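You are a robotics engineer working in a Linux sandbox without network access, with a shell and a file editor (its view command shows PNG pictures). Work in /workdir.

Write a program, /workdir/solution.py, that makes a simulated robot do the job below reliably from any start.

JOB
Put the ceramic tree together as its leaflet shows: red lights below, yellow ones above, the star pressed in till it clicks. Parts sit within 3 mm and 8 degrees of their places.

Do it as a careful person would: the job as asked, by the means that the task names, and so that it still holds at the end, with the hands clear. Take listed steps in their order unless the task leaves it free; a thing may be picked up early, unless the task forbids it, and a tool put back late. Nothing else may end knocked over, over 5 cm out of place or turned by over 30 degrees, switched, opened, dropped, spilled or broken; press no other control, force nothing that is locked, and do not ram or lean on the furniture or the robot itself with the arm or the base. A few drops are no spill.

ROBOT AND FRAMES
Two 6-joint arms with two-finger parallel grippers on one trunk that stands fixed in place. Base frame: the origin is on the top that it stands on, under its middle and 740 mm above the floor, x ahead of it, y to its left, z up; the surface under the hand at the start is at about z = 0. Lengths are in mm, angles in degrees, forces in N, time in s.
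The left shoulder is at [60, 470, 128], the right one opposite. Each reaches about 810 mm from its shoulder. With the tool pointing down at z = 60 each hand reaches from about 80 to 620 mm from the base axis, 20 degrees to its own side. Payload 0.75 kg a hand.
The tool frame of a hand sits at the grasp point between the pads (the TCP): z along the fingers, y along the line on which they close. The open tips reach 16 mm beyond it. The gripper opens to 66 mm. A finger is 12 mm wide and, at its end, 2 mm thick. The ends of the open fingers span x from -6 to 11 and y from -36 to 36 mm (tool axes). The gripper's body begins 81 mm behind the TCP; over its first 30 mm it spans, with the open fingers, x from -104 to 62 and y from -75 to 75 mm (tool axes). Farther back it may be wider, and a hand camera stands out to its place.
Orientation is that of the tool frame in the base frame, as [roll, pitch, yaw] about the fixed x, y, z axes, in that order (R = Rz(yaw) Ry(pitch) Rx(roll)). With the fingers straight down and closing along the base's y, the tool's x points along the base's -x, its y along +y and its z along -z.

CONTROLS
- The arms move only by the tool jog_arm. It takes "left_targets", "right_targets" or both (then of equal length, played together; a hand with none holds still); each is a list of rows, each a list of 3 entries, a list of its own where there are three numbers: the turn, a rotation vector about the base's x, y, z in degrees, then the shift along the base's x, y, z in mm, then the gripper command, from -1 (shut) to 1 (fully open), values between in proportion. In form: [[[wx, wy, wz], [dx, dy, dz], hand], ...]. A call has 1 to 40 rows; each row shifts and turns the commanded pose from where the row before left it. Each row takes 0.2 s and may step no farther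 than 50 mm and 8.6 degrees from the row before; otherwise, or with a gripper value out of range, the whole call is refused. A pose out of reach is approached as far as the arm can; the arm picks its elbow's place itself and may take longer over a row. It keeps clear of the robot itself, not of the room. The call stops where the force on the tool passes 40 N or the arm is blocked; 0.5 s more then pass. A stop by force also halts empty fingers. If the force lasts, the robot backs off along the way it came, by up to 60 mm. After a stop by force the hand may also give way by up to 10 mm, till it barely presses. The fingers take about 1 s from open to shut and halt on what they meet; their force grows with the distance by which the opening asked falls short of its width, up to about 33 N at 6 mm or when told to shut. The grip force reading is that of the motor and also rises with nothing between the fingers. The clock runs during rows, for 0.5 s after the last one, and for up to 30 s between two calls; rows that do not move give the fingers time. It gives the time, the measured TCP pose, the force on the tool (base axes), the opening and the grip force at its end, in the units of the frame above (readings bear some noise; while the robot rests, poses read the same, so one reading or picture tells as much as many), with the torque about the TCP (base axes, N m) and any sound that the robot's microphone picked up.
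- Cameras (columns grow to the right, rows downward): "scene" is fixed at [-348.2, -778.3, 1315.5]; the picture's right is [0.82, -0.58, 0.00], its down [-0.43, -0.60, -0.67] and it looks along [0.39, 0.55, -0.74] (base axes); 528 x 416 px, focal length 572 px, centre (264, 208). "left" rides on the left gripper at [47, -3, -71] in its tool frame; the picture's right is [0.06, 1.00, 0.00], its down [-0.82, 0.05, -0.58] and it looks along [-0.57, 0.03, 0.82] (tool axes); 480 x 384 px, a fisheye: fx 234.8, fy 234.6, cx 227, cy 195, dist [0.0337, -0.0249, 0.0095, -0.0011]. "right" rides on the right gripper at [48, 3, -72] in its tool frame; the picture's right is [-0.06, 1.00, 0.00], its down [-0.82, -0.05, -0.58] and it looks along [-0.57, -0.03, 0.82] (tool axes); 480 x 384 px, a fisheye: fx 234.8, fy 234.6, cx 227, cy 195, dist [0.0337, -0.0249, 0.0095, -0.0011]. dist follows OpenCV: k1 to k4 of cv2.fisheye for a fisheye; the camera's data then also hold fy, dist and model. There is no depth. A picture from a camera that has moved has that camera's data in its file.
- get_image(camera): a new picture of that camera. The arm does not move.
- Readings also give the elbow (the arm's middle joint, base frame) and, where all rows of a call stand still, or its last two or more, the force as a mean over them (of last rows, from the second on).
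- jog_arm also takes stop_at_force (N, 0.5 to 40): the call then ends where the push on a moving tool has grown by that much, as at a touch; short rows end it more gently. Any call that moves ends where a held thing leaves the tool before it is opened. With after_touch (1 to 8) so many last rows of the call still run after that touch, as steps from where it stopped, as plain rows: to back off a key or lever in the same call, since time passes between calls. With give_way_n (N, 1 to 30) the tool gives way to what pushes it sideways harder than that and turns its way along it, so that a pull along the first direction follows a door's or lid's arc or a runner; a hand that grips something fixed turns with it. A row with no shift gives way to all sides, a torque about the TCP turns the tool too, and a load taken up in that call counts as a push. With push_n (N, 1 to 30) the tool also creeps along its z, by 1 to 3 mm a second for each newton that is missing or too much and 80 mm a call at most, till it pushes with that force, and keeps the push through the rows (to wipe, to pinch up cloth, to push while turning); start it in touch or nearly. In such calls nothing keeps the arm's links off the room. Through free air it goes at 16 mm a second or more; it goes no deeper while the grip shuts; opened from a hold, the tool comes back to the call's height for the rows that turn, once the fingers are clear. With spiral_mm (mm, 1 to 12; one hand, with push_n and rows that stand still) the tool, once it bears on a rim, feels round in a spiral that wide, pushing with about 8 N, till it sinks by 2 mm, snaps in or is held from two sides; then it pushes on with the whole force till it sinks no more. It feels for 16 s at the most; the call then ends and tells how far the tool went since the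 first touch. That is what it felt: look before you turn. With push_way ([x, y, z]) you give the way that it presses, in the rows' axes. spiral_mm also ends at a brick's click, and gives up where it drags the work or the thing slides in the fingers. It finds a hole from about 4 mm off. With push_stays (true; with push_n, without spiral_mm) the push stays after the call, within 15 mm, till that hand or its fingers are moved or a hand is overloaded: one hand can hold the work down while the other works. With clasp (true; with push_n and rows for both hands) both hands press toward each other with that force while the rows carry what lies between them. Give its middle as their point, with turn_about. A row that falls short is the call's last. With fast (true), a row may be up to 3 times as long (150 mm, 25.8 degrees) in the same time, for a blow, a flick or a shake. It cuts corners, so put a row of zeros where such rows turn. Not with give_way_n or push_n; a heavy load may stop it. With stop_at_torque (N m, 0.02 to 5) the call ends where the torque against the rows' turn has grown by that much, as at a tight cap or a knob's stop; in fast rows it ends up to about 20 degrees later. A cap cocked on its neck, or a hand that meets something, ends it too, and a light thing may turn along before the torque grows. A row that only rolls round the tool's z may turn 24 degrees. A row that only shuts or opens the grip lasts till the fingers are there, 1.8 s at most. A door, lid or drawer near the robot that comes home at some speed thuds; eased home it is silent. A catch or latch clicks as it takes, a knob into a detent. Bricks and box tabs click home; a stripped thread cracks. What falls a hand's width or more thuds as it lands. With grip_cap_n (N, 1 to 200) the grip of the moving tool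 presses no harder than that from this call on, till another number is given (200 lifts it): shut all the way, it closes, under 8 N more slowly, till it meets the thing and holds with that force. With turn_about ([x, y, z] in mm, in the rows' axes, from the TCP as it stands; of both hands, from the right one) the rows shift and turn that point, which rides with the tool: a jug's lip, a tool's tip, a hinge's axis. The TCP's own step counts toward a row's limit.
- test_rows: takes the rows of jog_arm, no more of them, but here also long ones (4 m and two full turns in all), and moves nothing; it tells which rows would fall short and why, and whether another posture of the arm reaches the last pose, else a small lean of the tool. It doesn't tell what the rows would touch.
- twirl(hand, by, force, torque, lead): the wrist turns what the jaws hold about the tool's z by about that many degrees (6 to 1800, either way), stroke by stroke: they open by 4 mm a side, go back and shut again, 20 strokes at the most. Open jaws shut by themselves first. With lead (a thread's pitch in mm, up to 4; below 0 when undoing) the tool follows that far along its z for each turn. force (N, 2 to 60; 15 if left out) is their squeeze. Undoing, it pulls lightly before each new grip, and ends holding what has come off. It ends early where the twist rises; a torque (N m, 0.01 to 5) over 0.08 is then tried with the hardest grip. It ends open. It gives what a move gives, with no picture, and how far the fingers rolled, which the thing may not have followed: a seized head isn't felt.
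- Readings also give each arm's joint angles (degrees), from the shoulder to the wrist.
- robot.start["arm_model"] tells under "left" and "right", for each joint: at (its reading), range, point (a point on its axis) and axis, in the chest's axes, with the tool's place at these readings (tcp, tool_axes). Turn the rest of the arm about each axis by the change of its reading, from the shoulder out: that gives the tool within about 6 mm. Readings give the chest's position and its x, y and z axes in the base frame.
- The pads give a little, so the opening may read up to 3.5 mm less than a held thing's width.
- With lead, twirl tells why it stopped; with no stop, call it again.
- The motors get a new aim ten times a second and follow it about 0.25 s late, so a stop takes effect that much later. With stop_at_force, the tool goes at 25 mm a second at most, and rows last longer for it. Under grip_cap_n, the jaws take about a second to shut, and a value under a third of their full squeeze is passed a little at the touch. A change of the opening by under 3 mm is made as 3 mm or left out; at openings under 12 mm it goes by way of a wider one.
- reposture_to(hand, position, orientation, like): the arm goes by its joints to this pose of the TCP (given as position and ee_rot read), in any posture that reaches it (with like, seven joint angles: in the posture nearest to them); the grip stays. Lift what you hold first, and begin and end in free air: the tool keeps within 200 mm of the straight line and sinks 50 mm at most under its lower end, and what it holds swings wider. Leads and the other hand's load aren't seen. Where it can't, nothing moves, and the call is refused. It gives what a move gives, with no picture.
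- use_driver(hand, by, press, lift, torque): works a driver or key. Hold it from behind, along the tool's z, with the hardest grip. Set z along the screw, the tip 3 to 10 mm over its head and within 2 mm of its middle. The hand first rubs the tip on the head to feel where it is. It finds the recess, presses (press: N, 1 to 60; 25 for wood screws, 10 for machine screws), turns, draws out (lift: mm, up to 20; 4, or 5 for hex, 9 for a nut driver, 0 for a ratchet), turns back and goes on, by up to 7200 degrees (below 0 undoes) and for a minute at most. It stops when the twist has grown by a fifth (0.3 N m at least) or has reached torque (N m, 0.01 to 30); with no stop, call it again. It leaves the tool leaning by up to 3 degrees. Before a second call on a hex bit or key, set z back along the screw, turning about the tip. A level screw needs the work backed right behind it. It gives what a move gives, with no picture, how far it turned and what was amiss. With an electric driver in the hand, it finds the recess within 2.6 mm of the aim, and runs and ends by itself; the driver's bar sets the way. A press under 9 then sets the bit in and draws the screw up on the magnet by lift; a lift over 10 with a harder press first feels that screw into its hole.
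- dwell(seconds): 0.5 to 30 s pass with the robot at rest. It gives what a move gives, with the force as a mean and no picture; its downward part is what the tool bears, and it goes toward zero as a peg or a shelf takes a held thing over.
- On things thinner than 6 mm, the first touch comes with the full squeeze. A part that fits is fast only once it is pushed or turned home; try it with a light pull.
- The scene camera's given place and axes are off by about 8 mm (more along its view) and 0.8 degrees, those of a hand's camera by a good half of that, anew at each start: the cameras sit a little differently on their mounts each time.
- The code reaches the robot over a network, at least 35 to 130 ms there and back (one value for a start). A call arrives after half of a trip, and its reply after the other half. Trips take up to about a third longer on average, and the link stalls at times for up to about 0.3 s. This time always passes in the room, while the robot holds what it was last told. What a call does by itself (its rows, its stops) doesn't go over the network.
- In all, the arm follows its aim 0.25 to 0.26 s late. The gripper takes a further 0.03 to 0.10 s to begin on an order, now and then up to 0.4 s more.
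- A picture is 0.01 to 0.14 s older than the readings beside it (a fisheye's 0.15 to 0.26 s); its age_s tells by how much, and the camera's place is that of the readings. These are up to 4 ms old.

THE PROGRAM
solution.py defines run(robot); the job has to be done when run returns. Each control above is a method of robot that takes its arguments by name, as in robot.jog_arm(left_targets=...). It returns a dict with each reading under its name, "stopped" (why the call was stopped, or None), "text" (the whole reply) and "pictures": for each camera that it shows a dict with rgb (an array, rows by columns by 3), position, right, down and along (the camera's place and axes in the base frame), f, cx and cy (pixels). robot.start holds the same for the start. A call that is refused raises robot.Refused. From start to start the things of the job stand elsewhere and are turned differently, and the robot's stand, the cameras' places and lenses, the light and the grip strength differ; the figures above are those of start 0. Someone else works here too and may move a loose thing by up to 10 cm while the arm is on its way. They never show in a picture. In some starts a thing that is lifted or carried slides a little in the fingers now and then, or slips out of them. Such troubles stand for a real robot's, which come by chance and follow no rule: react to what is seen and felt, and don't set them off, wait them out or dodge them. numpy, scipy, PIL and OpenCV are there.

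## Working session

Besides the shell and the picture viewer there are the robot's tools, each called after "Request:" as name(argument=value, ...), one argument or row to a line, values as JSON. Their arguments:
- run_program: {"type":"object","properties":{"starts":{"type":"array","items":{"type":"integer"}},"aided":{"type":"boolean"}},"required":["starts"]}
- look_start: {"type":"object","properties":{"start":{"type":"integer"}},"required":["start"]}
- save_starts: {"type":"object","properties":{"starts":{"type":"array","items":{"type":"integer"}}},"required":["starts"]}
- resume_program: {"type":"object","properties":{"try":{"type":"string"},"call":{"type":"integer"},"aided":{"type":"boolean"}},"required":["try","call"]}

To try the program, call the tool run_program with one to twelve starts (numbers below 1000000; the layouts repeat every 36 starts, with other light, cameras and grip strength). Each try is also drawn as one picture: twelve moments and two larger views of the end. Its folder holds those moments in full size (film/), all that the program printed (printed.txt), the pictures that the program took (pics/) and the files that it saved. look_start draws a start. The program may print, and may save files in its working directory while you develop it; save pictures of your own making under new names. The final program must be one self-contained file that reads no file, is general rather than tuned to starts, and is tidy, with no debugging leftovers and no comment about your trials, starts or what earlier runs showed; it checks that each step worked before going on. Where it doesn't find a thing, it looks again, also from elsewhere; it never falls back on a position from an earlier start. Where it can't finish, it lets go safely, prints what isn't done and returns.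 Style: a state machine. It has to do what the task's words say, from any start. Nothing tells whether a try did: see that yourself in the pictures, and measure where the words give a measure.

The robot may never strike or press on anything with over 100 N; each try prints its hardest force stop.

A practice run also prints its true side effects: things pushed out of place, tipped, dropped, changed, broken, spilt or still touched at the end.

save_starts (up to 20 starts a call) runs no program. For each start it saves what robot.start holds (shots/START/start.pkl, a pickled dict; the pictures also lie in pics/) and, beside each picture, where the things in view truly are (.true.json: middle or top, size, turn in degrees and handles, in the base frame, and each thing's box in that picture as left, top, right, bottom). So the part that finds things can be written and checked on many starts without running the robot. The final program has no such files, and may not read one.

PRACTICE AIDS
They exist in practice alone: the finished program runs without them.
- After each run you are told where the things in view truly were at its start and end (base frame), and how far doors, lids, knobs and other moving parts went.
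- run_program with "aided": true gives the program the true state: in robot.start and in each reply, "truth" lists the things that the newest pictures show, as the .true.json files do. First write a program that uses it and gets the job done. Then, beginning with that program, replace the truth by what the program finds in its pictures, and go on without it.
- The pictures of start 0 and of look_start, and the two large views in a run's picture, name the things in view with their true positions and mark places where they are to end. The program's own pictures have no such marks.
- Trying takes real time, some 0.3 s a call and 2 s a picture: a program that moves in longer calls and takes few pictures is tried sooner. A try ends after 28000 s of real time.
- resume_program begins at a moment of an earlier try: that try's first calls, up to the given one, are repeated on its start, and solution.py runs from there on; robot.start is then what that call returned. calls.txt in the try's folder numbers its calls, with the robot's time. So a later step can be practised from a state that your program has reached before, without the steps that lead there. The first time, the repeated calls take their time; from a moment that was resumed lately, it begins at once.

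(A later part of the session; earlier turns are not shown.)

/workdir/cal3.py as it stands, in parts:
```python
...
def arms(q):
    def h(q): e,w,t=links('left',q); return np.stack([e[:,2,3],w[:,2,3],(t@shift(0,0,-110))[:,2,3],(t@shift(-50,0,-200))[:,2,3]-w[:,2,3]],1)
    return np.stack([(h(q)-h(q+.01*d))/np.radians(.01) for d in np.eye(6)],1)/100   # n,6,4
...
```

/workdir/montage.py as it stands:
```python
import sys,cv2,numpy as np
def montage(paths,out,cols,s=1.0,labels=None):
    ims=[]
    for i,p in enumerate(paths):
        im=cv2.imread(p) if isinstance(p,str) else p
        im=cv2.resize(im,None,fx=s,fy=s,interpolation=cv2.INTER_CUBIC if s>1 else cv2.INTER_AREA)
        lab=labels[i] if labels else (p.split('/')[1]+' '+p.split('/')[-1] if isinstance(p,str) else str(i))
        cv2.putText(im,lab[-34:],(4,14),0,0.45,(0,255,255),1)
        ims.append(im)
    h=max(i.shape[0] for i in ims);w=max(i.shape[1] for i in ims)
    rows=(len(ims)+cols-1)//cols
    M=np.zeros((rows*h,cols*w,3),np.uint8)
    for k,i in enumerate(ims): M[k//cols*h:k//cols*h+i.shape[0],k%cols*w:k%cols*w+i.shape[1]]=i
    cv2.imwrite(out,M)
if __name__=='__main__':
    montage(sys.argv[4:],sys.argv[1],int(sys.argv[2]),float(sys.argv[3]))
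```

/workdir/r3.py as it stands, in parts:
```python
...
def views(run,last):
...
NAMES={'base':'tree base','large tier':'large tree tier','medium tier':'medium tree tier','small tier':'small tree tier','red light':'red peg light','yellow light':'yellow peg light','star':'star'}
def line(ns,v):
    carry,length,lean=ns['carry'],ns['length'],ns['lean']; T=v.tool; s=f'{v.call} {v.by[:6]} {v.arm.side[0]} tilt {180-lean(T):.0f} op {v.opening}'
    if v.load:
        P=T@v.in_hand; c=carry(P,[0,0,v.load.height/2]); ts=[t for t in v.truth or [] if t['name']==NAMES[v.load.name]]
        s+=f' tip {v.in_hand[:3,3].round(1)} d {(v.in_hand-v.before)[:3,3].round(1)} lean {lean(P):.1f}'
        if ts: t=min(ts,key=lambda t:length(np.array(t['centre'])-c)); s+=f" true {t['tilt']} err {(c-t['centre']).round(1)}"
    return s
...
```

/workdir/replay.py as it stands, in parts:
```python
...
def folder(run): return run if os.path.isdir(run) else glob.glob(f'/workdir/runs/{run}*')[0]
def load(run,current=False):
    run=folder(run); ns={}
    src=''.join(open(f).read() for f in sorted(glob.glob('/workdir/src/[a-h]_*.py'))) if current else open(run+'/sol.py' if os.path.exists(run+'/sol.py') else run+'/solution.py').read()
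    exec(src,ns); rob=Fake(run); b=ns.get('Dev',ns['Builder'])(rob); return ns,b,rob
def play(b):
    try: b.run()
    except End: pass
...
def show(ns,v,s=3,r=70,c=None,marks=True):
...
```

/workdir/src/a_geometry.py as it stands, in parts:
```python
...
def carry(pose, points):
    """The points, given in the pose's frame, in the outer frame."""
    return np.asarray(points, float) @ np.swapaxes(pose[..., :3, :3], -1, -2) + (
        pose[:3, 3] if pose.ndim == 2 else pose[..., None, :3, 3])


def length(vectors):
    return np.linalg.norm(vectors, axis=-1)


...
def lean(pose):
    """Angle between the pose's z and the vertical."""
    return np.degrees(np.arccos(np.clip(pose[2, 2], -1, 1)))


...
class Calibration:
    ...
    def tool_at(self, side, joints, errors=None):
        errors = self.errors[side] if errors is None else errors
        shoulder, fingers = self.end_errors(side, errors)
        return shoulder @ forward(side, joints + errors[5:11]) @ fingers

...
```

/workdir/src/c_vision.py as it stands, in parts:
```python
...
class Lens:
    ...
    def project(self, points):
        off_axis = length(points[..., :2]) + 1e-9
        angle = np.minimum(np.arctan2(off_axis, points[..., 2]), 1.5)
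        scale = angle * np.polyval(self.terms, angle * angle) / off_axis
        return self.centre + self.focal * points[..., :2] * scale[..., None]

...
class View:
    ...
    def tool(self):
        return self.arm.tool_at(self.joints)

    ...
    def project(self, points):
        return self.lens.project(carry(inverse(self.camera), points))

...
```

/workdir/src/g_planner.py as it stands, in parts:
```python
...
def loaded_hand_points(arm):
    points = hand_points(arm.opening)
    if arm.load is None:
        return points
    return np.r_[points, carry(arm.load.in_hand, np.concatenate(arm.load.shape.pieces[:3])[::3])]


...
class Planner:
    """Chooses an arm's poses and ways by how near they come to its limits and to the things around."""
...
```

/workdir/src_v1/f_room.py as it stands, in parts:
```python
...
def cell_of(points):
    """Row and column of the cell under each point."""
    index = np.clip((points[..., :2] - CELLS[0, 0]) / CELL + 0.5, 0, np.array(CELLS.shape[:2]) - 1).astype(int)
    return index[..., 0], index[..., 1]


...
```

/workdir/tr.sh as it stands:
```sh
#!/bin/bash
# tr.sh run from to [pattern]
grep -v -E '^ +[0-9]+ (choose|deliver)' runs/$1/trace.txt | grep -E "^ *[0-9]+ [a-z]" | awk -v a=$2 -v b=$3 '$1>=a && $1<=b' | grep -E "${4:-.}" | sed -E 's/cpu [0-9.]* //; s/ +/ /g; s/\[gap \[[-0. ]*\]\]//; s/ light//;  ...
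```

View /workdir/tmp/a.png

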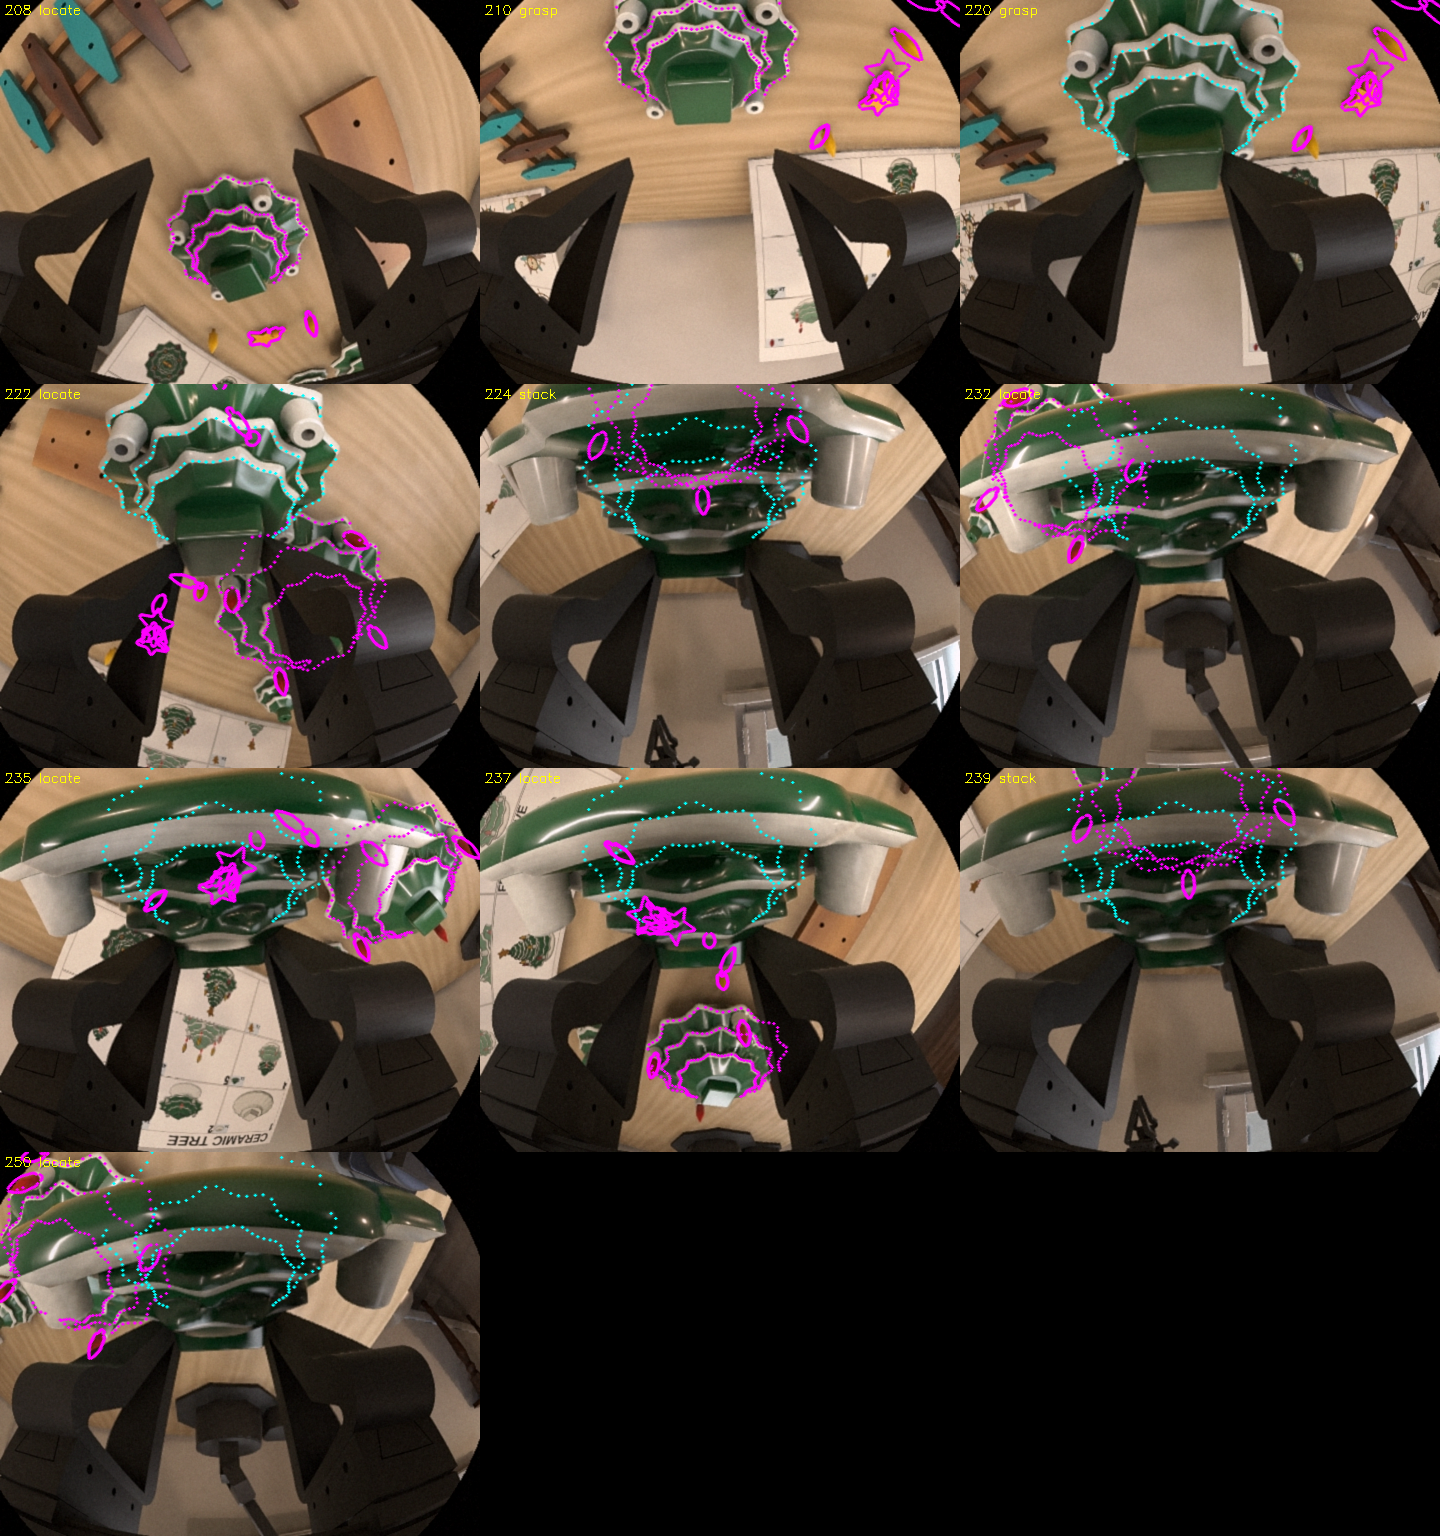

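```bash
cd /workdir && cat > r7.py <<'E'
from r3 import *
run,call=sys.argv[1],int(sys.argv[2])
ns,b,rob=load(run); globals().update({k:v for k,v in ns.items() if k[0]!='_' and k not in('run',)}); rob.stop=call+1
for arm in b.arms.values():
    def mk(arm,of=arm.follow):
        def follow(path):
            if rob.i==call-1:
                P=Planner(b.room); pts=loaded_hand_points(arm)
                for q in np.r_[[arm.joints],path]:
                    T=arm.tool_at(q); W=carry(T,pts); gap=W[:,2]-P.maps[...,0][cell_of(W)]; k=gap.argmin()
                    print(T[:3,3].round(),'tilt',round(180-lean(T)),'q',q.round(),'min gap',gap[k].round(),'at',W[k].round(),'pt',pts[k].round())
            return of(path)
        arm.follow=follow
    mk(arm)
with contextlib.redirect_stdout(sys.stdout): play(b)
for i in range(call-2,call+1):
    n,k,r=rob.log[i]; print(i+1,n,[l for l in r['text'].split('\n') if not l.startswith(('left','right','chest'))],r.get(b.arm.side+'_wrist_force'))
    if n=='get_image': print([(t['name'][:9],t['centre'],t['tilt']) for t in r['truth'] if 'tier' in t['name'] or 'base' in t['name']])
E
python3 r7.py 019_start5 223
```

```text
[201.  24. 153.] tilt 12 q [ 72.  42.  41.   7. 106.  51.] min gap 12.0 at [205.  41.  63.] pt [-30.  13.  86.]
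[202.  24. 158.] tilt 12 q [ 72.  42.  39.   7. 107.  52.] min gap 17.0 at [205.  41.  68.] pt [-30.  13.  86.]
[202.  24. 163.] tilt 12 q [ 72.  42.  38.   8. 108.  52.] min gap 22.0 at [205.  41.  73.] pt [-30.  13.  86.]
[201.  22. 165.] tilt 13 q [ 72.  43.  37.   8. 110.  52.] min gap 25.0 at [195.  47.  77.] pt [-26.  26.  84.]
[199.  18. 162.] tilt 15 q [ 72.  44.  36.   8. 112.  52.] min gap 67.0 at [217. -30.  85.] pt [-12. -47.  79.]
[199.  18. 161.] tilt 15 q [ 72.  44.  36.   8. 112.  51.] min gap 65.0 at [217. -30.  83.] pt [-12. -47.  79.]
[200.  22. 161.] tilt 14 q [ 71.  44.  36.   8. 111.  49.] min gap 63.0 at [219. -23.  81.] pt [-12. -47.  79.]
[201.  26. 161.] tilt 13 q [ 71.  43.  36.   8. 109.  46.] min gap 20.0 at [200.  44.  71.] pt [-30.  13.  86.]
[203.  31. 161.] tilt 12 q [ 71.  43.  37.   9. 107.  43.] min gap 18.0 at [198.  51.  69.] pt [-27.  13.  88.]
[204.  37. 161.] tilt 11 q [ 71.  43.  37.   9. 105.  39.] min gap 13.0 at [198.  60.  71.] pt [-27.  13.  88.]
[206.  43. 161.] tilt 11 q [ 71.  43.  37.   9. 103.  35.] min gap 9.0 at [201.  73.  75.] pt [-30.  13.  86.]
[208.  50. 162.] tilt 10 q [ 71.  43.  38.  10. 101.  30.] min gap 0.0 at [212.  77.  74.] pt [-31.   0.  86.]
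[210.  57. 163.] tilt 11 q [71. 42. 38. 10. 98. 26.] min gap -12.0 at [243.  47.  79.] pt [-14. -48.  76.]
[212.  65. 165.] tilt 12 q [71. 42. 38. 10. 96. 21.] min gap -10.0 at [248.  48.  81.] pt [ -3. -56.  74.]
[215.  72. 167.] tilt 13 q [70. 42. 39. 11. 93. 16.] min gap -18.0 at [226. 107.  83.] pt [-30. -13.  86.]
[217.  80. 170.] tilt 15 q [70. 41. 39. 11. 91. 11.] min gap -17.0 at [237. 110.  83.] pt [-24. -26.  87.]
[220.  87. 172.] tilt 17 q [70. 41. 39. 12. 88.  7.] min gap -16.0 at [247. 112.  85.] pt [-16. -37.  86.]
[222.  93. 175.] tilt 18 q [70. 41. 40. 12. 86.  2.] min gap -11.0 at [250. 125.  90.] pt [-16. -37.  86.]
[225.  99. 178.] tilt 20 q [70. 41. 40. 12. 84. -2.] min gap -5.0 at [252. 137.  95.] pt [-16. -37.  86.]
[227. 105. 181.] tilt 22 q [70. 40. 40. 13. 82. -6.] min gap -0.0 at [255. 147. 101.] pt [-16. -37.  86.]
[229. 110. 184.] tilt 24 q [70. 40. 40. 13. 80. -9.] min gap 20.0 at [257. 156. 106.] pt [-16. -37.  86.]
[231. 114. 186.] tilt 25 q [ 70.  40.  41.  13.  79. -12.] min gap 31.0 at [259. 164. 111.] pt [-16. -37.  86.]
[232. 117. 189.] tilt 26 q [ 70.  40.  41.  14.  77. -15.] min gap 35.0 at [260. 170. 115.] pt [-16. -37.  86.]
[234. 120. 191.] tilt 27 q [ 69.  40.  41.  14.  76. -17.] min gap 37.0 at [247.  55. 127.] pt [ 87. -13.  26.]
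[235. 123. 193.] tilt 28 q [ 69.  40.  41.  14.  75. -19.] min gap 39.0 at [166. 115. 130.] pt [32. 65. 59.]
[236. 125. 194.] tilt 29 q [ 69.  39.  41.  14.  74. -20.] min gap 59.0 at [291. 157. 125.] pt [  9. -61.  71.]
[237. 126. 195.] tilt 29 q [ 69.  39.  41.  14.  74. -21.] min gap 62.0 at [292. 161. 127.] pt [  9. -61.  71.]
[238. 128. 197.] tilt 30 q [ 69.  39.  41.  14.  73. -23.] min gap 64.0 at [293. 164. 130.] pt [  9. -61.  71.]
222 get_image ['taken'] None
[('tree base', [236.0, 128.0, 26.0], 0), ('large tre', [236.0, 127.0, 69.0], 0), ('medium tr', [179.0, 10.0, 126.0], 42), ('small tre', [390.0, 202.0, 30.0], 0)]
223 jog_arm ['clock: 456.2'] [0.5, 1.0, -2.8]
224 get_image ['taken'] None
[('tree base', [236.0, 128.0, 26.0], 0), ('large tre', [236.0, 128.0, 69.0], 0), ('medium tr', [241.0, 103.0, 169.0], 56), ('small tre', [390.0, 202.0, 30.0], 0)]
```

```bash
cd /workdir && cat > tl.py <<'E'
"""truth log: tl.py run from to name-part"""
from replay import *
st,log=pickle.load(open(folder(sys.argv[1])+'/rec.pkl','rb')); a,c=map(int,sys.argv[2:4]); known={}
for i,(n,k,r) in enumerate(log):
    if n!='get_image' or i+1>c: continue
    new=[]
    for t in r['truth']:
        if not any(w in t['name'] for w in sys.argv[4].split(',')): continue
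        p=np.r_[t['centre'],t['tilt']/2]; K=known.setdefault(t['name'],[])
        if not any(np.abs(p-q).max()<1.5 for q in K): K.append(p); new.append(f"{t['name'][:5]} {[int(x) for x in t['centre']]} t{t['tilt']}")
    if new and i+1>=a: print(i+1,'; '.join(new))
E
python3 tl.py 019_start4 110 300 red,large; echo; python3 tl.py 019_start1 60 330 red,large;  ./tr.sh 019_start1 0 560 'insert|check|stack'
```

```text
111 red p [213, 286, 126] t1
114 red p [214, 286, 95] t2
121 red p [214, 285, 77] t2
123 red p [214, 285, 73] t2
141 red p [172, 16, 62] t1
143 red p [115, 230, 128] t1
146 red p [120, 229, 96] t2
153 large [188, 209, 71] t5; red p [264, 186, 81] t5; red p [211, 285, 74] t5; red p [115, 231, 78] t2
156 red p [218, 278, 76] t27
159 red p [120, 231, 95] t2
166 red p [116, 233, 78] t2
168 red p [116, 233, 74] t2
172 red p [116, 233, 72] t0
211 red p [489, 91, 60] t5
213 red p [170, 134, 134] t1
216 red p [167, 135, 95] t2
223 red p [167, 134, 79] t5
225 red p [167, 134, 75] t5
229 red p [167, 133, 72] t0

63 large [211, 204, 69] t0
79 red p [510, 194, 63] t1
81 red p [283, 244, 126] t1
84 red p [282, 242, 95] t1
92 red p [282, 243, 76] t2
94 red p [282, 242, 73] t1
112 red p [221, 38, 64] t1
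114 red p [174, 272, 128] t1
117 red p [175, 270, 95] t1
127 red p [174, 274, 78] t1
129 red p [174, 274, 75] t1
133 red p [174, 274, 72] t0
147 red p [223, -33, 63] t1
149 red p [143, 167, 129] t1
152 red p [138, 165, 95] t1
161 red p [142, 168, 77] t2
163 red p [142, 168, 75] t2
167 red p [141, 167, 72] t0
184 red p [301, -159, 64] t1
187 red p [251, 135, 122] t1
190 red p [249, 136, 96] t1
197 red p [248, 134, 79] t1
200 red p [248, 135, 73] t0
 62 stack large left cost 0.0 at [211. 200. 152.] 
 63 check large left cost 0.0 at [211. 200. 152.] [gap [ 0.1 -0.5 -0.5 -0. -0.2 0.5]]
 97 insert red left cost 2.3 at [278. 235. 129.] [hole [-0.1 -0. ] 0.80] [above 4.3 sunk 0.5] [above 3.5 sunk 0.1]
 98 check red left cost 2.3 at [278. 235. 129.] [share 0.84] 
 132 insert red left cost 3.8 at [171. 265. 129.] [hole [-0.3 0.8] 0.95] [above 5.9 sunk 0.3] [above 3.8 sunk 0.1]
 133 check red left cost 3.8 at [171. 265. 129.] [share 0.86] 
 166 insert red left cost 2.0 at [135. 161. 131.] [hole [-0.3 -0.1] 1.06] [above 4.8 sunk -0.1] [above 2.4 sunk 0.2]
 167 check red left cost 2.0 at [135. 161. 131.] [share 0.67] 
 203 insert red right cost 3.1 at [249. 125. 129.] [hole [ 0.7 -1.3] 1.27] [above 6.9 sunk 0.8] [above 0.8 sunk 0.6]
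 204 check red right cost 3.1 at [249. 125. 129.] [share 0.90] 
 239 stack medium left cost 0.1 at [207. 197. 201.] 
 240 check medium left cost 0.1 at [207. 197. 201.] [gap [-0.7 -0.5 -0.5 0.3 0.2 0.1]]
 273 insert yellow left cost 2.3 at [154. 214. 177.] [hole [-0.2 0.1] 1.08] [above 6.7 sunk 0.2] [above 4.2 sunk -0.2]
 274 check yellow left cost 2.3 at [154. 214. 177.] [share 0.74] 
 306 insert yellow left cost 7.9 at [189. 143. 180.] [hole [-0.3 -1. ] 1.01] [above 6.9 sunk 0.3] [above 4.2 sunk 0.1]
 307 check yellow left cost 7.9 at [189. 143. 180.] [share 0.93] 
 342 insert yellow left cost 6.4 at [258. 183. 179.] [hole [ 0.9 -0.3] 0.98] [above 6.8 sunk 0.1] [above 3.3 sunk -0.1]
 343 check yellow left cost 6.4 at [258. 183. 179.] [share 0.97] 
 388 insert yellow left cost 7.9 at [221. 250. 178.] [hole [0.2 1. ] 1.00] [above 6.2 sunk 0.2] [above 3.2 sunk 0.4]
 389 check yellow left cost 7.9 at [221. 250. 178.] [share 0.90] 
 424 stack small left cost 0.0 at [209. 202. 244.] 
 425 check small left cost 0.0 at [209. 202. 244.] [gap [-0.6 -0.8 -1.7 -0.8 0.1 0. ]]
 459 insert star right cost 1.2 at [214. 189. 235.] [hole [ 0.4 -0.8] 1.32] [above 14.2 sunk 0.1]
 474 insert star right cost 1.2 at [213. 189. 232.] [hole [ 0.3 -0.7] 1.31] [above 11.3 sunk 0.1]
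 491 insert star right cost 1.2 at [213. 186. 227.] [hole [ 0.3 -0.7] 1.34] [above 6.2 sunk -0.0] [above 6.3 sunk -0.2]
 509 insert star right cost 1.2 at [212. 187. 232.] [hole [ 0.4 -0.7] 1.34] [above 11.4 sunk -0.0]
 523 insert star right cost 1.2 at [212. 189. 233.] [hole [ 0.3 -0.7] 1.26] [above 11.8 sunk -0.3]
 546 insert star right cost 1.2 at [215. 186. 266.] [hole [ 0.4 -0.8] 1.31] [above 3.2 sunk 0.6] [above 2.6 sunk 0.2]
 547 check star right cost 1.2 at [215. 186. 266.] [share 0.83] 
```

```bash
cd /workdir && python3 r3.py 019_start2 102 172 60 190
```

```text
111 grasp l tilt 0 op 10.9 tip [ 4.9 -0.2 28. ] d [ 0.  -0.4 -0.2] lean 1.0 true 1 err [-6.3  1.5  0.1]
114 insert l tilt 1 op 10.9 tip [ 4.9 -0.2 28. ] d [0. 0. 0.] lean 0.8 true 1 err [-6.7  0.3  0. ]
117 aim_at l tilt 1 op 10.9 tip [ 2.5 -2.9 30.8] d [-2.4 -2.6  2.9] lean 5.6 true 1 err [-5.7  2.5 -3.4]
125 insert l tilt 5 op 10.9 tip [-0.1 -1.3 25.2] d [-2.7  1.6 -5.7] lean 9.1 true 5 err [-6.7  1.3  2. ]
129 insert l tilt 11 op 10.8 tip [ 5.4 -0.8 29.5] d [5.6 0.5 4.3] lean 14.0 true 11 err [-6.6  1.2 -2. ]
134 aim_at l tilt 4 op 11.1 tip [ 7.7  1.2 31. ] d [2.2 2.  1.6] lean 6.1 true 4 err [-7.3 -0.1 -3.2]
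144 insert l tilt 9 op 11.1 tip [ 5.1  0.1 28.4] d [-2.6 -1.1 -2.6] lean 8.0 true 9 err [-6.   0.3 -1.4]
147 insert l tilt 1 op 11.1 tip [ 5.1 -0.5 25.4] d [ 0.  -0.6 -3. ] lean 3.2 true 1 err [-6.  -0.7  1.7]
150 aim_at l tilt 2 op 11.1 tip [ 5.1 -0.5 25.4] d [0. 0. 0.] lean 0.2 true 2 err [-5.8 -1.   2.8]
157 insert l tilt 2 op 11.1 tip [ 6.8 -0.9 22.1] d [ 1.7 -0.4 -3.3] lean 4.9 true 2 err [-6.8 -1.5  5.5]
160 insert l tilt 5 op 11.1 tip [ 6.3 -0.9 24.7] d [-0.5  0.   2.6] lean 3.8 true 5 err [-5.4 -1.2  3. ]
163 aim_at l tilt 1 op 11.1 tip [ 6.3 -0.9 24.7] d [0. 0. 0.] lean 0.6 true 1 err [-5.8 -1.2  2.5]
170 insert l tilt 1 op 11.1 tip [ 6.8 -0.9 21. ] d [ 0.5  0.  -3.6] lean 3.4 true 1 err [-6.1 -2.2  6.3]
```

View /workdir/tmp/a.png

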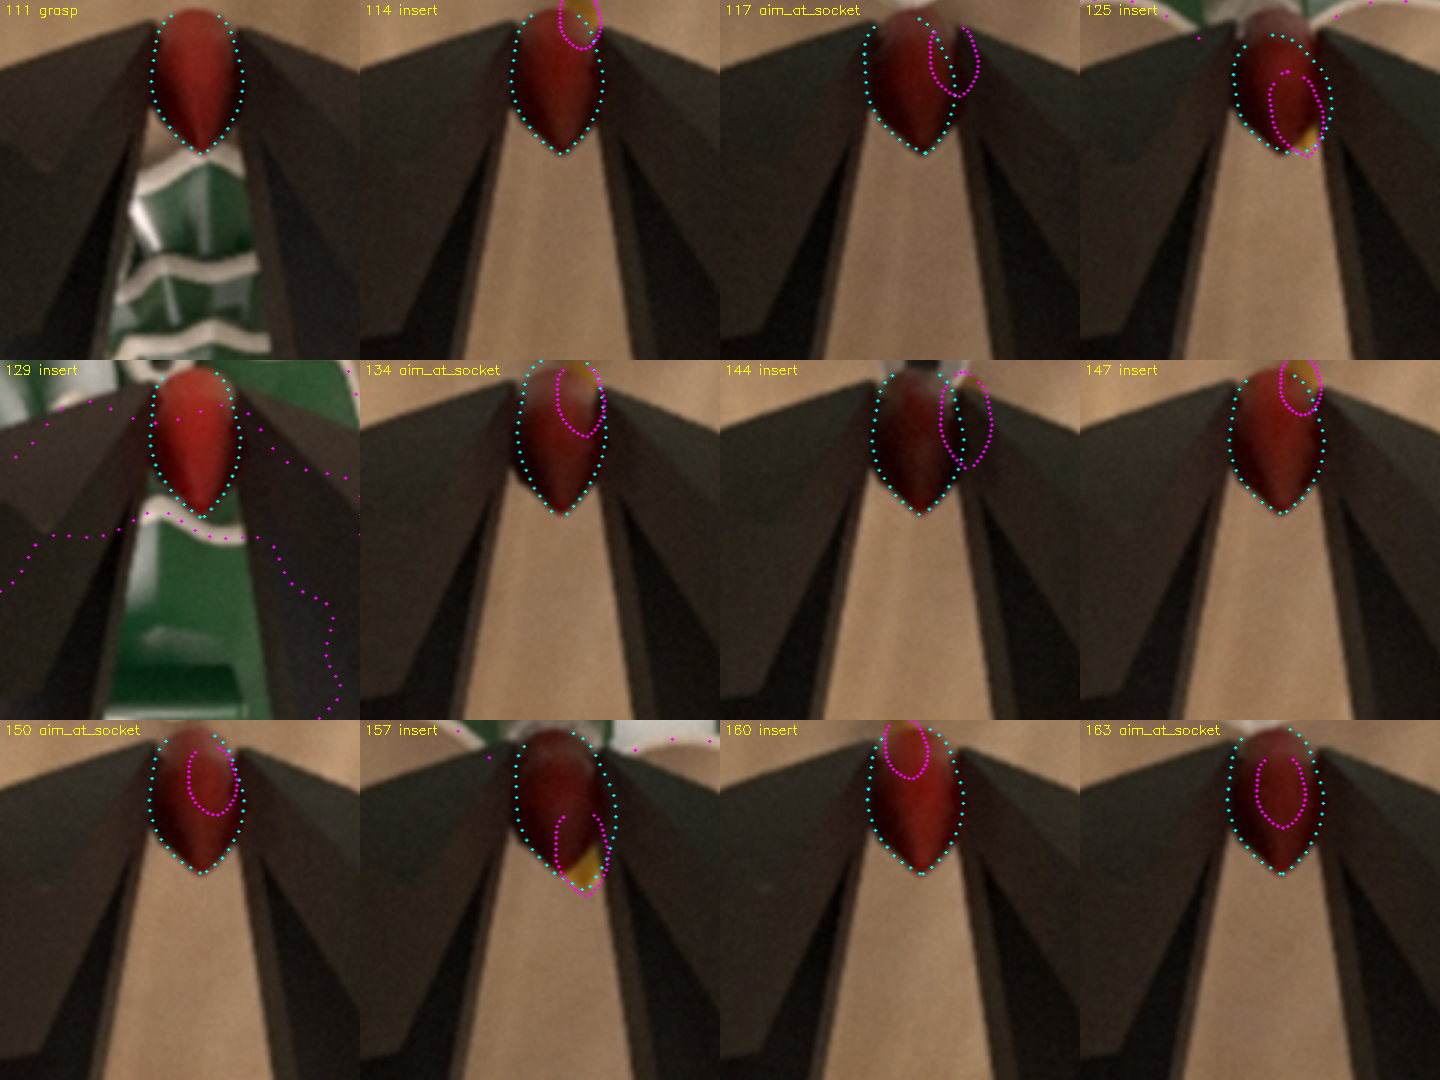

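```bash
cd /workdir && python3 tl.py 019_start2 120 420 large | cut -c1-80 | tr '\n' '|'; echo; python3 tl.py 019_start2 300 420 red | tr '\n' '|' ; echo; cat > r8.py <<'E'
"""real slides: truth against the first in-hand pose"""
from r3 import *
for run in sys.argv[1:]:
    ns,b,rob,V=views(run,620); carry,length,lean=ns['carry'],ns['length'],ns['lean']; out=None; pickle_=[]
    for v in V:
        if not v.load: continue
        if v.by=='grasp':
            if out and flag: print(out)
            first=v.in_hand; e0=None; out=f'{run} {v.load.name} {v.arm.side[0]}:'; flag=False
        P=v.tool@first; c=carry(P,[0,0,v.load.height/2]); ts=[t for t in v.truth or [] if t['name']==NAMES[v.load.name]]
        if not ts: continue
        t=min(ts,key=lambda t:length(np.array(t['centre'])-c)); e=c-t['centre']; e0=e if e0 is None else e0
        d=length((v.in_hand-first)[:3,3]); dt=t['tilt']-lean(P)
        out+=f" [{v.call} dz {e[2]:.1f} dt {dt:.0f} est {d:.1f}]"; flag|=abs(e[2])>2 or abs(dt)>2.2 or d>.5
    if flag: print(out)
E
python3 r8.py 019_start0 019_start1 019_start4 019_start33 | cut -c1-420
```

```text
170 large [313, 272, 71] t5|184 large [313, 274, 73] t8|350 large [311, 271, 70] t3|406 large [313, 266, 74] t9|420 large [312, 250, 76] t19|
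316 red p [209, -141, 62] t0|318 red p [232, 265, 128] t1|321 red p [235, 266, 97] t1|328 red p [234, 268, 80] t2|332 red p [231, 267, 126] t4; red p [311, 350, 72] t0|335 red p [230, 269, 91] t7|347 red p [391, 273, 72] t0; red p [232, 270, 73] t6|350 red p [390, 274, 78] t3; red p [231, 269, 70] t6|354 red p [234, 268, 72] t0|369 red p [203, 233, 64] t0|371 red p [314, 193, 137] t5|374 red p [319, 187, 105] t7|383 red p [315, 194, 86] t4|385 red p [315, 194, 82] t4|389 red p [303, 178, 6] t89|406 red p [392, 267, 79] t9; red p [233, 264, 75] t9; red p [310, 343, 90] t9|420 red p [391, 249, 79] t19; red p [234, 246, 79] t19; red p [311, 323, 104] t19; red p [300, 164, 6] t89|
019_start0 red light l: [114 dz -0.5 dt -1 est 0.0] [118 dz 0.3 dt -1 est 0.9] [121 dz 0.8 dt -2 est 0.9] [129 dz 0.7 dt -1 est 0.9] [131 dz 1.0 dt -1 est 0.9]
019_start0 red light r: [152 dz -0.4 dt -1 est 0.0] [154 dz 0.7 dt 1 est 0.0] [157 dz 0.8 dt 2 est 0.0] [165 dz 1.0 dt 1 est 0.0] [167 dz 0.9 dt 0 est 3.4]
019_start0 red light l: [190 dz -0.7 dt -1 est 0.0] [192 dz -0.8 dt -0 est 0.0] [195 dz -0.3 dt 1 est 0.0] [206 dz -3.1 dt 0 est 1.8] [209 dz -3.4 dt -0 est 1.8] [212 dz -2.8 dt -1 est 3.4] [221 dz -2.8 dt 0 est 3.7] [224 dz -3.1 dt 1 est 3.7]
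019_start0 yellow light l: [309 dz -0.2 dt 0 est 0.0] [312 dz -0.3 dt -1 est 1.2] [315 dz -0.3 dt -0 est 1.2] [322 dz -0.3 dt 1 est 2.7] [324 dz 0.1 dt 1 est 6.0]
019_start0 yellow light l: [344 dz -0.5 dt 0 est 0.0] [346 dz -1.4 dt 1 est 1.7] [349 dz -1.4 dt 0 est 2.6] [356 dz -1.1 dt 1 est 3.9] [359 dz -2.0 dt 1 est 2.6] [362 dz -1.2 dt 1 est 2.6] [369 dz -1.2 dt 2 est 4.2] [371 dz -1.8 dt 2 est 4.7]
019_start0 yellow light l: [392 dz 0.3 dt -0 est 0.0] [396 dz 0.5 dt -0 est 0.5] [399 dz 0.9 dt 0 est 0.5] [407 dz 0.7 dt 0 est 0.8] [411 dz -2.2 dt -1 est 3.1] [414 dz -2.5 dt -0 est 3.1] [425 dz -2.8 dt 0 est 4.1] [428 dz -2.1 dt -0 est 2.8] [431 dz -2.9 dt -0 est 2.8] [439 dz -2.0 dt -0 est 4.2] [441 dz -2.7 dt -0 est 4.8]
019_start1 large tier l: [42 dz 0.3 dt -0 est 0.0] [45 dz 2.5 dt 0 est 2.6] [47 dz 2.4 dt -0 est 2.6]
019_start1 red light l: [79 dz -0.7 dt -0 est 0.0] [81 dz 0.7 dt 1 est 0.0] [84 dz 0.8 dt 1 est 0.0] [92 dz -0.2 dt 1 est 0.0] [94 dz 0.7 dt 0 est 2.2]
019_start1 red light l: [112 dz 0.6 dt -0 est 0.0] [114 dz 0.3 dt -1 est 0.0] [117 dz 0.8 dt -1 est 0.0] [127 dz 0.8 dt 0 est 0.0] [129 dz 0.4 dt 0 est 1.4]
019_start1 red light r: [184 dz 0.2 dt -0 est 0.0] [187 dz 0.8 dt -0 est 0.0] [190 dz 1.1 dt 1 est 0.0] [197 dz 0.1 dt 0 est 2.4] [200 dz 0.4 dt -1 est 1.4]
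019_start1 medium tier l: [220 dz 0.0 dt -1 est 0.0] [222 dz 5.6 dt -3 est 5.5] [224 dz 5.2 dt -1 est 5.5]
019_start1 yellow light l: [254 dz -0.4 dt -0 est 0.0] [257 dz 0.2 dt 0 est 0.0] [260 dz 0.2 dt 0 est 0.0] [268 dz -0.4 dt 1 est 1.6] [270 dz -0.0 dt 1 est 3.5]
019_start1 yellow light l: [289 dz -0.8 dt -0 est 0.0] [291 dz 0.2 dt -1 est 0.8] [294 dz 0.2 dt 1 est 0.8] [301 dz -0.2 dt 0 est 3.8] [303 dz 0.6 dt 0 est 6.4]
019_start1 yellow light l: [324 dz -0.1 dt -1 est 0.0] [326 dz 0.0 dt 0 est 0.5] [329 dz 0.3 dt 1 est 0.8] [337 dz 0.3 dt 1 est 2.6] [339 dz -0.6 dt 1 est 4.3]
019_start1 yellow light l: [369 dz -0.2 dt -1 est 0.0] [372 dz -1.7 dt 1 est 1.9] [375 dz -1.9 dt -1 est 2.1] [383 dz -1.3 dt 1 est 2.2] [385 dz -1.9 dt 1 est 5.9]
019_start4 red light l: [75 dz -0.8 dt -0 est 0.0] [77 dz 0.2 dt 1 est 0.0] [80 dz -0.4 dt 1 est 0.0] [88 dz -0.1 dt 0 est 0.0] [90 dz -0.4 dt 0 est 1.5]
019_start4 red light l: [108 dz -0.1 dt -1 est 0.0] [111 dz 0.4 dt 0 est 0.0] [114 dz 0.1 dt 2 est 0.0] [121 dz 0.7 dt 2 est 1.4] [123 dz 0.6 dt 2 est 2.8]
019_start4 red light l: [141 dz -0.7 dt -0 est 0.0] [143 dz 0.6 dt 1 est 0.0] [146 dz 0.1 dt 1 est 0.0] [153 dz 0.7 dt 1 est 0.0] [156 dz 0.2 dt 1 est 0.0] [159 dz 0.6 dt 1 est 0.0] [166 dz 0.6 dt 1 est 0.0] [168 dz 0.3 dt 1 est 2.2]
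019_start4 red light l: [211 dz -1.3 dt 1 est 0.0] [213 dz -1.0 dt -1 est 0.0] [216 dz -0.4 dt 1 est 0.8] [223 dz -0.5 dt 2 est 0.8] [225 dz -0.9 dt 2 est 0.5]
019_start4 yellow light l: [315 dz -1.6 dt -1 est 0.0] [318 dz -0.7 dt 1 est 0.6] [321 dz -0.6 dt -0 est 0.6] [329 dz -0.7 dt -1 est 0.6] [331 dz -0.7 dt -1 est 1.3]
019_start4 yellow light l: [351 dz 0.0 dt -1 est 0.0] [354 dz -0.2 dt 0 est 0.0] [357 dz 0.4 dt 1 est 0.0] [366 dz 0.5 dt 1 est 0.0] [368 dz 0.6 dt 1 est 2.7]
019_start4 yellow light l: [389 dz -0.8 dt -1 est 0.0] [391 dz -0.0 dt -1 est 0.0] [394 dz -0.5 dt 0 est 0.1] [406 dz -0.2 dt 1 est 2.3] [408 dz -0.1 dt 1 est 2.0]
019_start4 small tier l: [427 dz -1.2 dt -1 est 0.0] [429 dz -0.9 dt 1 est 0.0] [431 dz -1.4 dt 1 est 0.0] [443 dz -1.5 dt 0 est 1.9]
019_start4 star r: [474 dz -1.4 dt 1 est 0.0] [477 dz 0.4 dt 1 est 1.2] [480 dz 1.0 dt 1 est 1.2] [488 dz 0.9 dt 1 est 0.9] [493 dz 0.9 dt -0 est 0.9]
019_start33 red light l: [78 dz -1.3 dt -1 est 0.0] [80 dz 1.6 dt 2 est 0.0] [83 dz 1.5 dt 2 est 0.6] [94 dz 1.0 dt 3 est 0.6] [97 dz 1.1 dt 3 est 3.4]
019_start33 red light l: [115 dz -0.8 dt 1 est 0.0] [118 dz -0.1 dt 1 est 0.6] [121 dz -0.1 dt -1 est 1.5] [128 dz -0.1 dt -1 est 1.5] [130 dz 0.3 dt -1 est 1.5]
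019_start33 red light l: [149 dz -2.2 dt -1 est 0.0] [151 dz -0.0 dt 1 est 1.4] [154 dz 0.8 dt 2 est 2.4] [161 dz 0.3 dt 2 est 3.0] [163 dz 0.0 dt 2 est 2.5]
019_start33 red light l: [181 dz -2.5 dt -3 est 0.0] [184 dz -1.6 dt 1 est 0.6] [188 dz -1.1 dt -1 est 0.6] [196 dz -2.1 dt -0 est 2.6] [198 dz -1.0 dt -0 est 1.6]
019_start33 medium tier l: [217 dz -2.1 dt -1 est 0.0] [219 dz -0.3 dt -1 est 0.0] [221 dz -0.2 dt 0 est 0.0]
019_start33 yellow light l: [250 dz -1.2 dt -1 est 0.0] [253 dz -0.1 dt 0 est 0.0] [256 dz 0.3 dt 2 est 0.0] [268 dz 0.3 dt 2 est 0.9] [271 dz -0.3 dt 2 est 0.9] [274 dz 0.3 dt 2 est 0.9] [281 dz 0.0 dt 2 est 0.9] [283 dz -0.4 dt 2 est 3.3]
019_start33 yellow light l: [301 dz -2.0 dt -2 est 0.0] [303 dz 0.0 dt 1 est 0.8] [306 dz -1.0 dt 2 est 1.6] [316 dz -1.5 dt 3 est 1.6] [318 dz -0.9 dt 3 est 1.3]
019_start33 yellow light l: [337 dz -0.6 dt -2 est 0.0] [340 dz -0.4 dt 1 est 0.0] [343 dz 1.0 dt 2 est 0.0] [354 dz 0.2 dt 2 est 2.0] [357 dz 0.1 dt 2 est 3.1] [360 dz -0.5 dt 1 est 3.1] [372 dz 0.5 dt 1 est 3.1] [375 dz 0.4 dt 4 est 2.5]
019_start33 yellow light l: [406 dz -0.6 dt -1 est 0.0] [408 dz 0.3 dt 0 est 0.6] [411 dz 0.3 dt 1 est 0.6] [418 dz 0.5 dt 1 est 0.6] [420 dz -0.0 dt 2 est 2.8]
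019_start33 star r: [476 dz 0.3 dt 0 est 0.0] [479 dz -1.8 dt 0 est 1.6] [482 dz -0.2 dt 1 est 0.6] [484 dz 0.1 dt 0 est 0.6] [486 dz 0.1 dt -0 est 0.6] [488 dz -0.3 dt 0 est 0.6] [490 dz 0.2 dt 1 est 0.6] [494 dz -1.5 dt -0 est 1.3] [497 dz 0.5 dt -2 est 5.7] [499 dz 0.9 dt -1 est 5.7] [501 dz 0.6 dt -1 est 5.7] [503 dz 0.4 dt -2 est 5.7] [505 dz 1.1 dt -1 est 5.7]
```

```bash
cd /workdir && cat > r9.py <<'E'
"""first in-hand outline over the pictures: r9.py run:calls ..."""
from r3 import *
ims=[];names=[]
for arg in sys.argv[1:]:
    run,calls=arg.split(':'); calls=eval(calls+','); ns,b,rob,V=views(run,max(calls))
    for v in V:
        if v.load and v.by=='grasp': first=v.in_hand
        if v.call in calls:
            v.in_hand=first; v.parts=[]; print(run,line(ns,v)); c=v.project(ns['carry'](v.tool@first,[[0,0,24]]))[0]
            ims.append(show(ns,v,3,48,c)); names.append(f'{run[-3:]} {v.call} {v.by[:6]}')
montage(ims,'tmp/a.png',5,1,names)
E
python3 r9.py 019_start0:190,195,206,209,224,392,399,407,411,425,344,346,349,356,359 019_start1:369,372,375,383,385 | cut -d' ' -f2-8,17-
```

```text
190 grasp l tilt 10 op 10.7 -0.2  0. ] lean 0.6 true 0 err [-4.4  1.3 -0.7]
195 aim_at l tilt 10 op 10.7 0. 0.] lean 0.3 true 1 err [-5.2  0.7 -0.3]
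206 insert l tilt 9 op 10.7 0. 0.] lean 0.9 true 1 err [-5.   0.7 -3.1]
209 insert l tilt 12 op 10.7 0.  -0.6  1.7] lean 2.4 true 2 err [-4.7  1.1 -3.4]
224 insert l tilt 7 op 10.7 2.1 -0.5  3.1] lean 3.1 true 4 err [-5.2  1.  -3.1]
344 grasp l tilt 30 op 11.0 0.4  0.6] lean 1.7 true 2 err [-4.4  1.9 -0.5]
346 insert l tilt 29 op 11.0 0.] lean 0.5 true 2 err [-4.2  1.3 -1.4]
349 aim_at l tilt 29 op 11.0 0.5  1.6] lean 1.6 true 2 err [-5.   0.9 -1.4]
356 insert l tilt 26 op 11.0 -0.1  2.5] lean 2.8 true 4 err [-5.3  1.1 -1.1]
359 insert l tilt 19 op 11.0 -0.   2.8] lean 10.1 true 11 err [-5.8  1.3 -2. ]
392 grasp l tilt 30 op 10.7  0.2 -0.4] lean 1.1 true 1 err [-4.8  1.   0.3]
399 aim_at l tilt 26 op 10.7  0.2] lean 3.7 true 4 err [-5.1  0.5  0.9]
407 insert l tilt 26 op 10.7  0.2] lean 4.5 true 5 err [-5.4  0.2  0.7]
411 insert l tilt 27 op 11.0 0.2 0.7] lean 3.5 true 3 err [-4.1  1.7 -2.2]
425 insert l tilt 26 op 11.0 2.7] lean 3.7 true 4 err [-3.9  1.  -2.8]
369 grasp l tilt 30 op 11.1  0.1 -0.3] lean 0.9 true 0 err [-3.3 -7.7 -0.2]
372 insert l tilt 30 op 11.1 0.] lean 0.2 true 1 err [-2.9 -4.2 -1.7]
375 aim_at l tilt 30 op 11.1 -0.1  1.9] lean 0.9 true 0 err [-3.  -3.8 -1.9]
383 insert l tilt 27 op 11.1  1.8] lean 2.3 true 3 err [-3.3 -4.3 -1.3]
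385 insert l tilt 27 op 11.1 -0.5  2. ] lean 2.3 true 3 err [-2.9 -4.2 -1.9]
```

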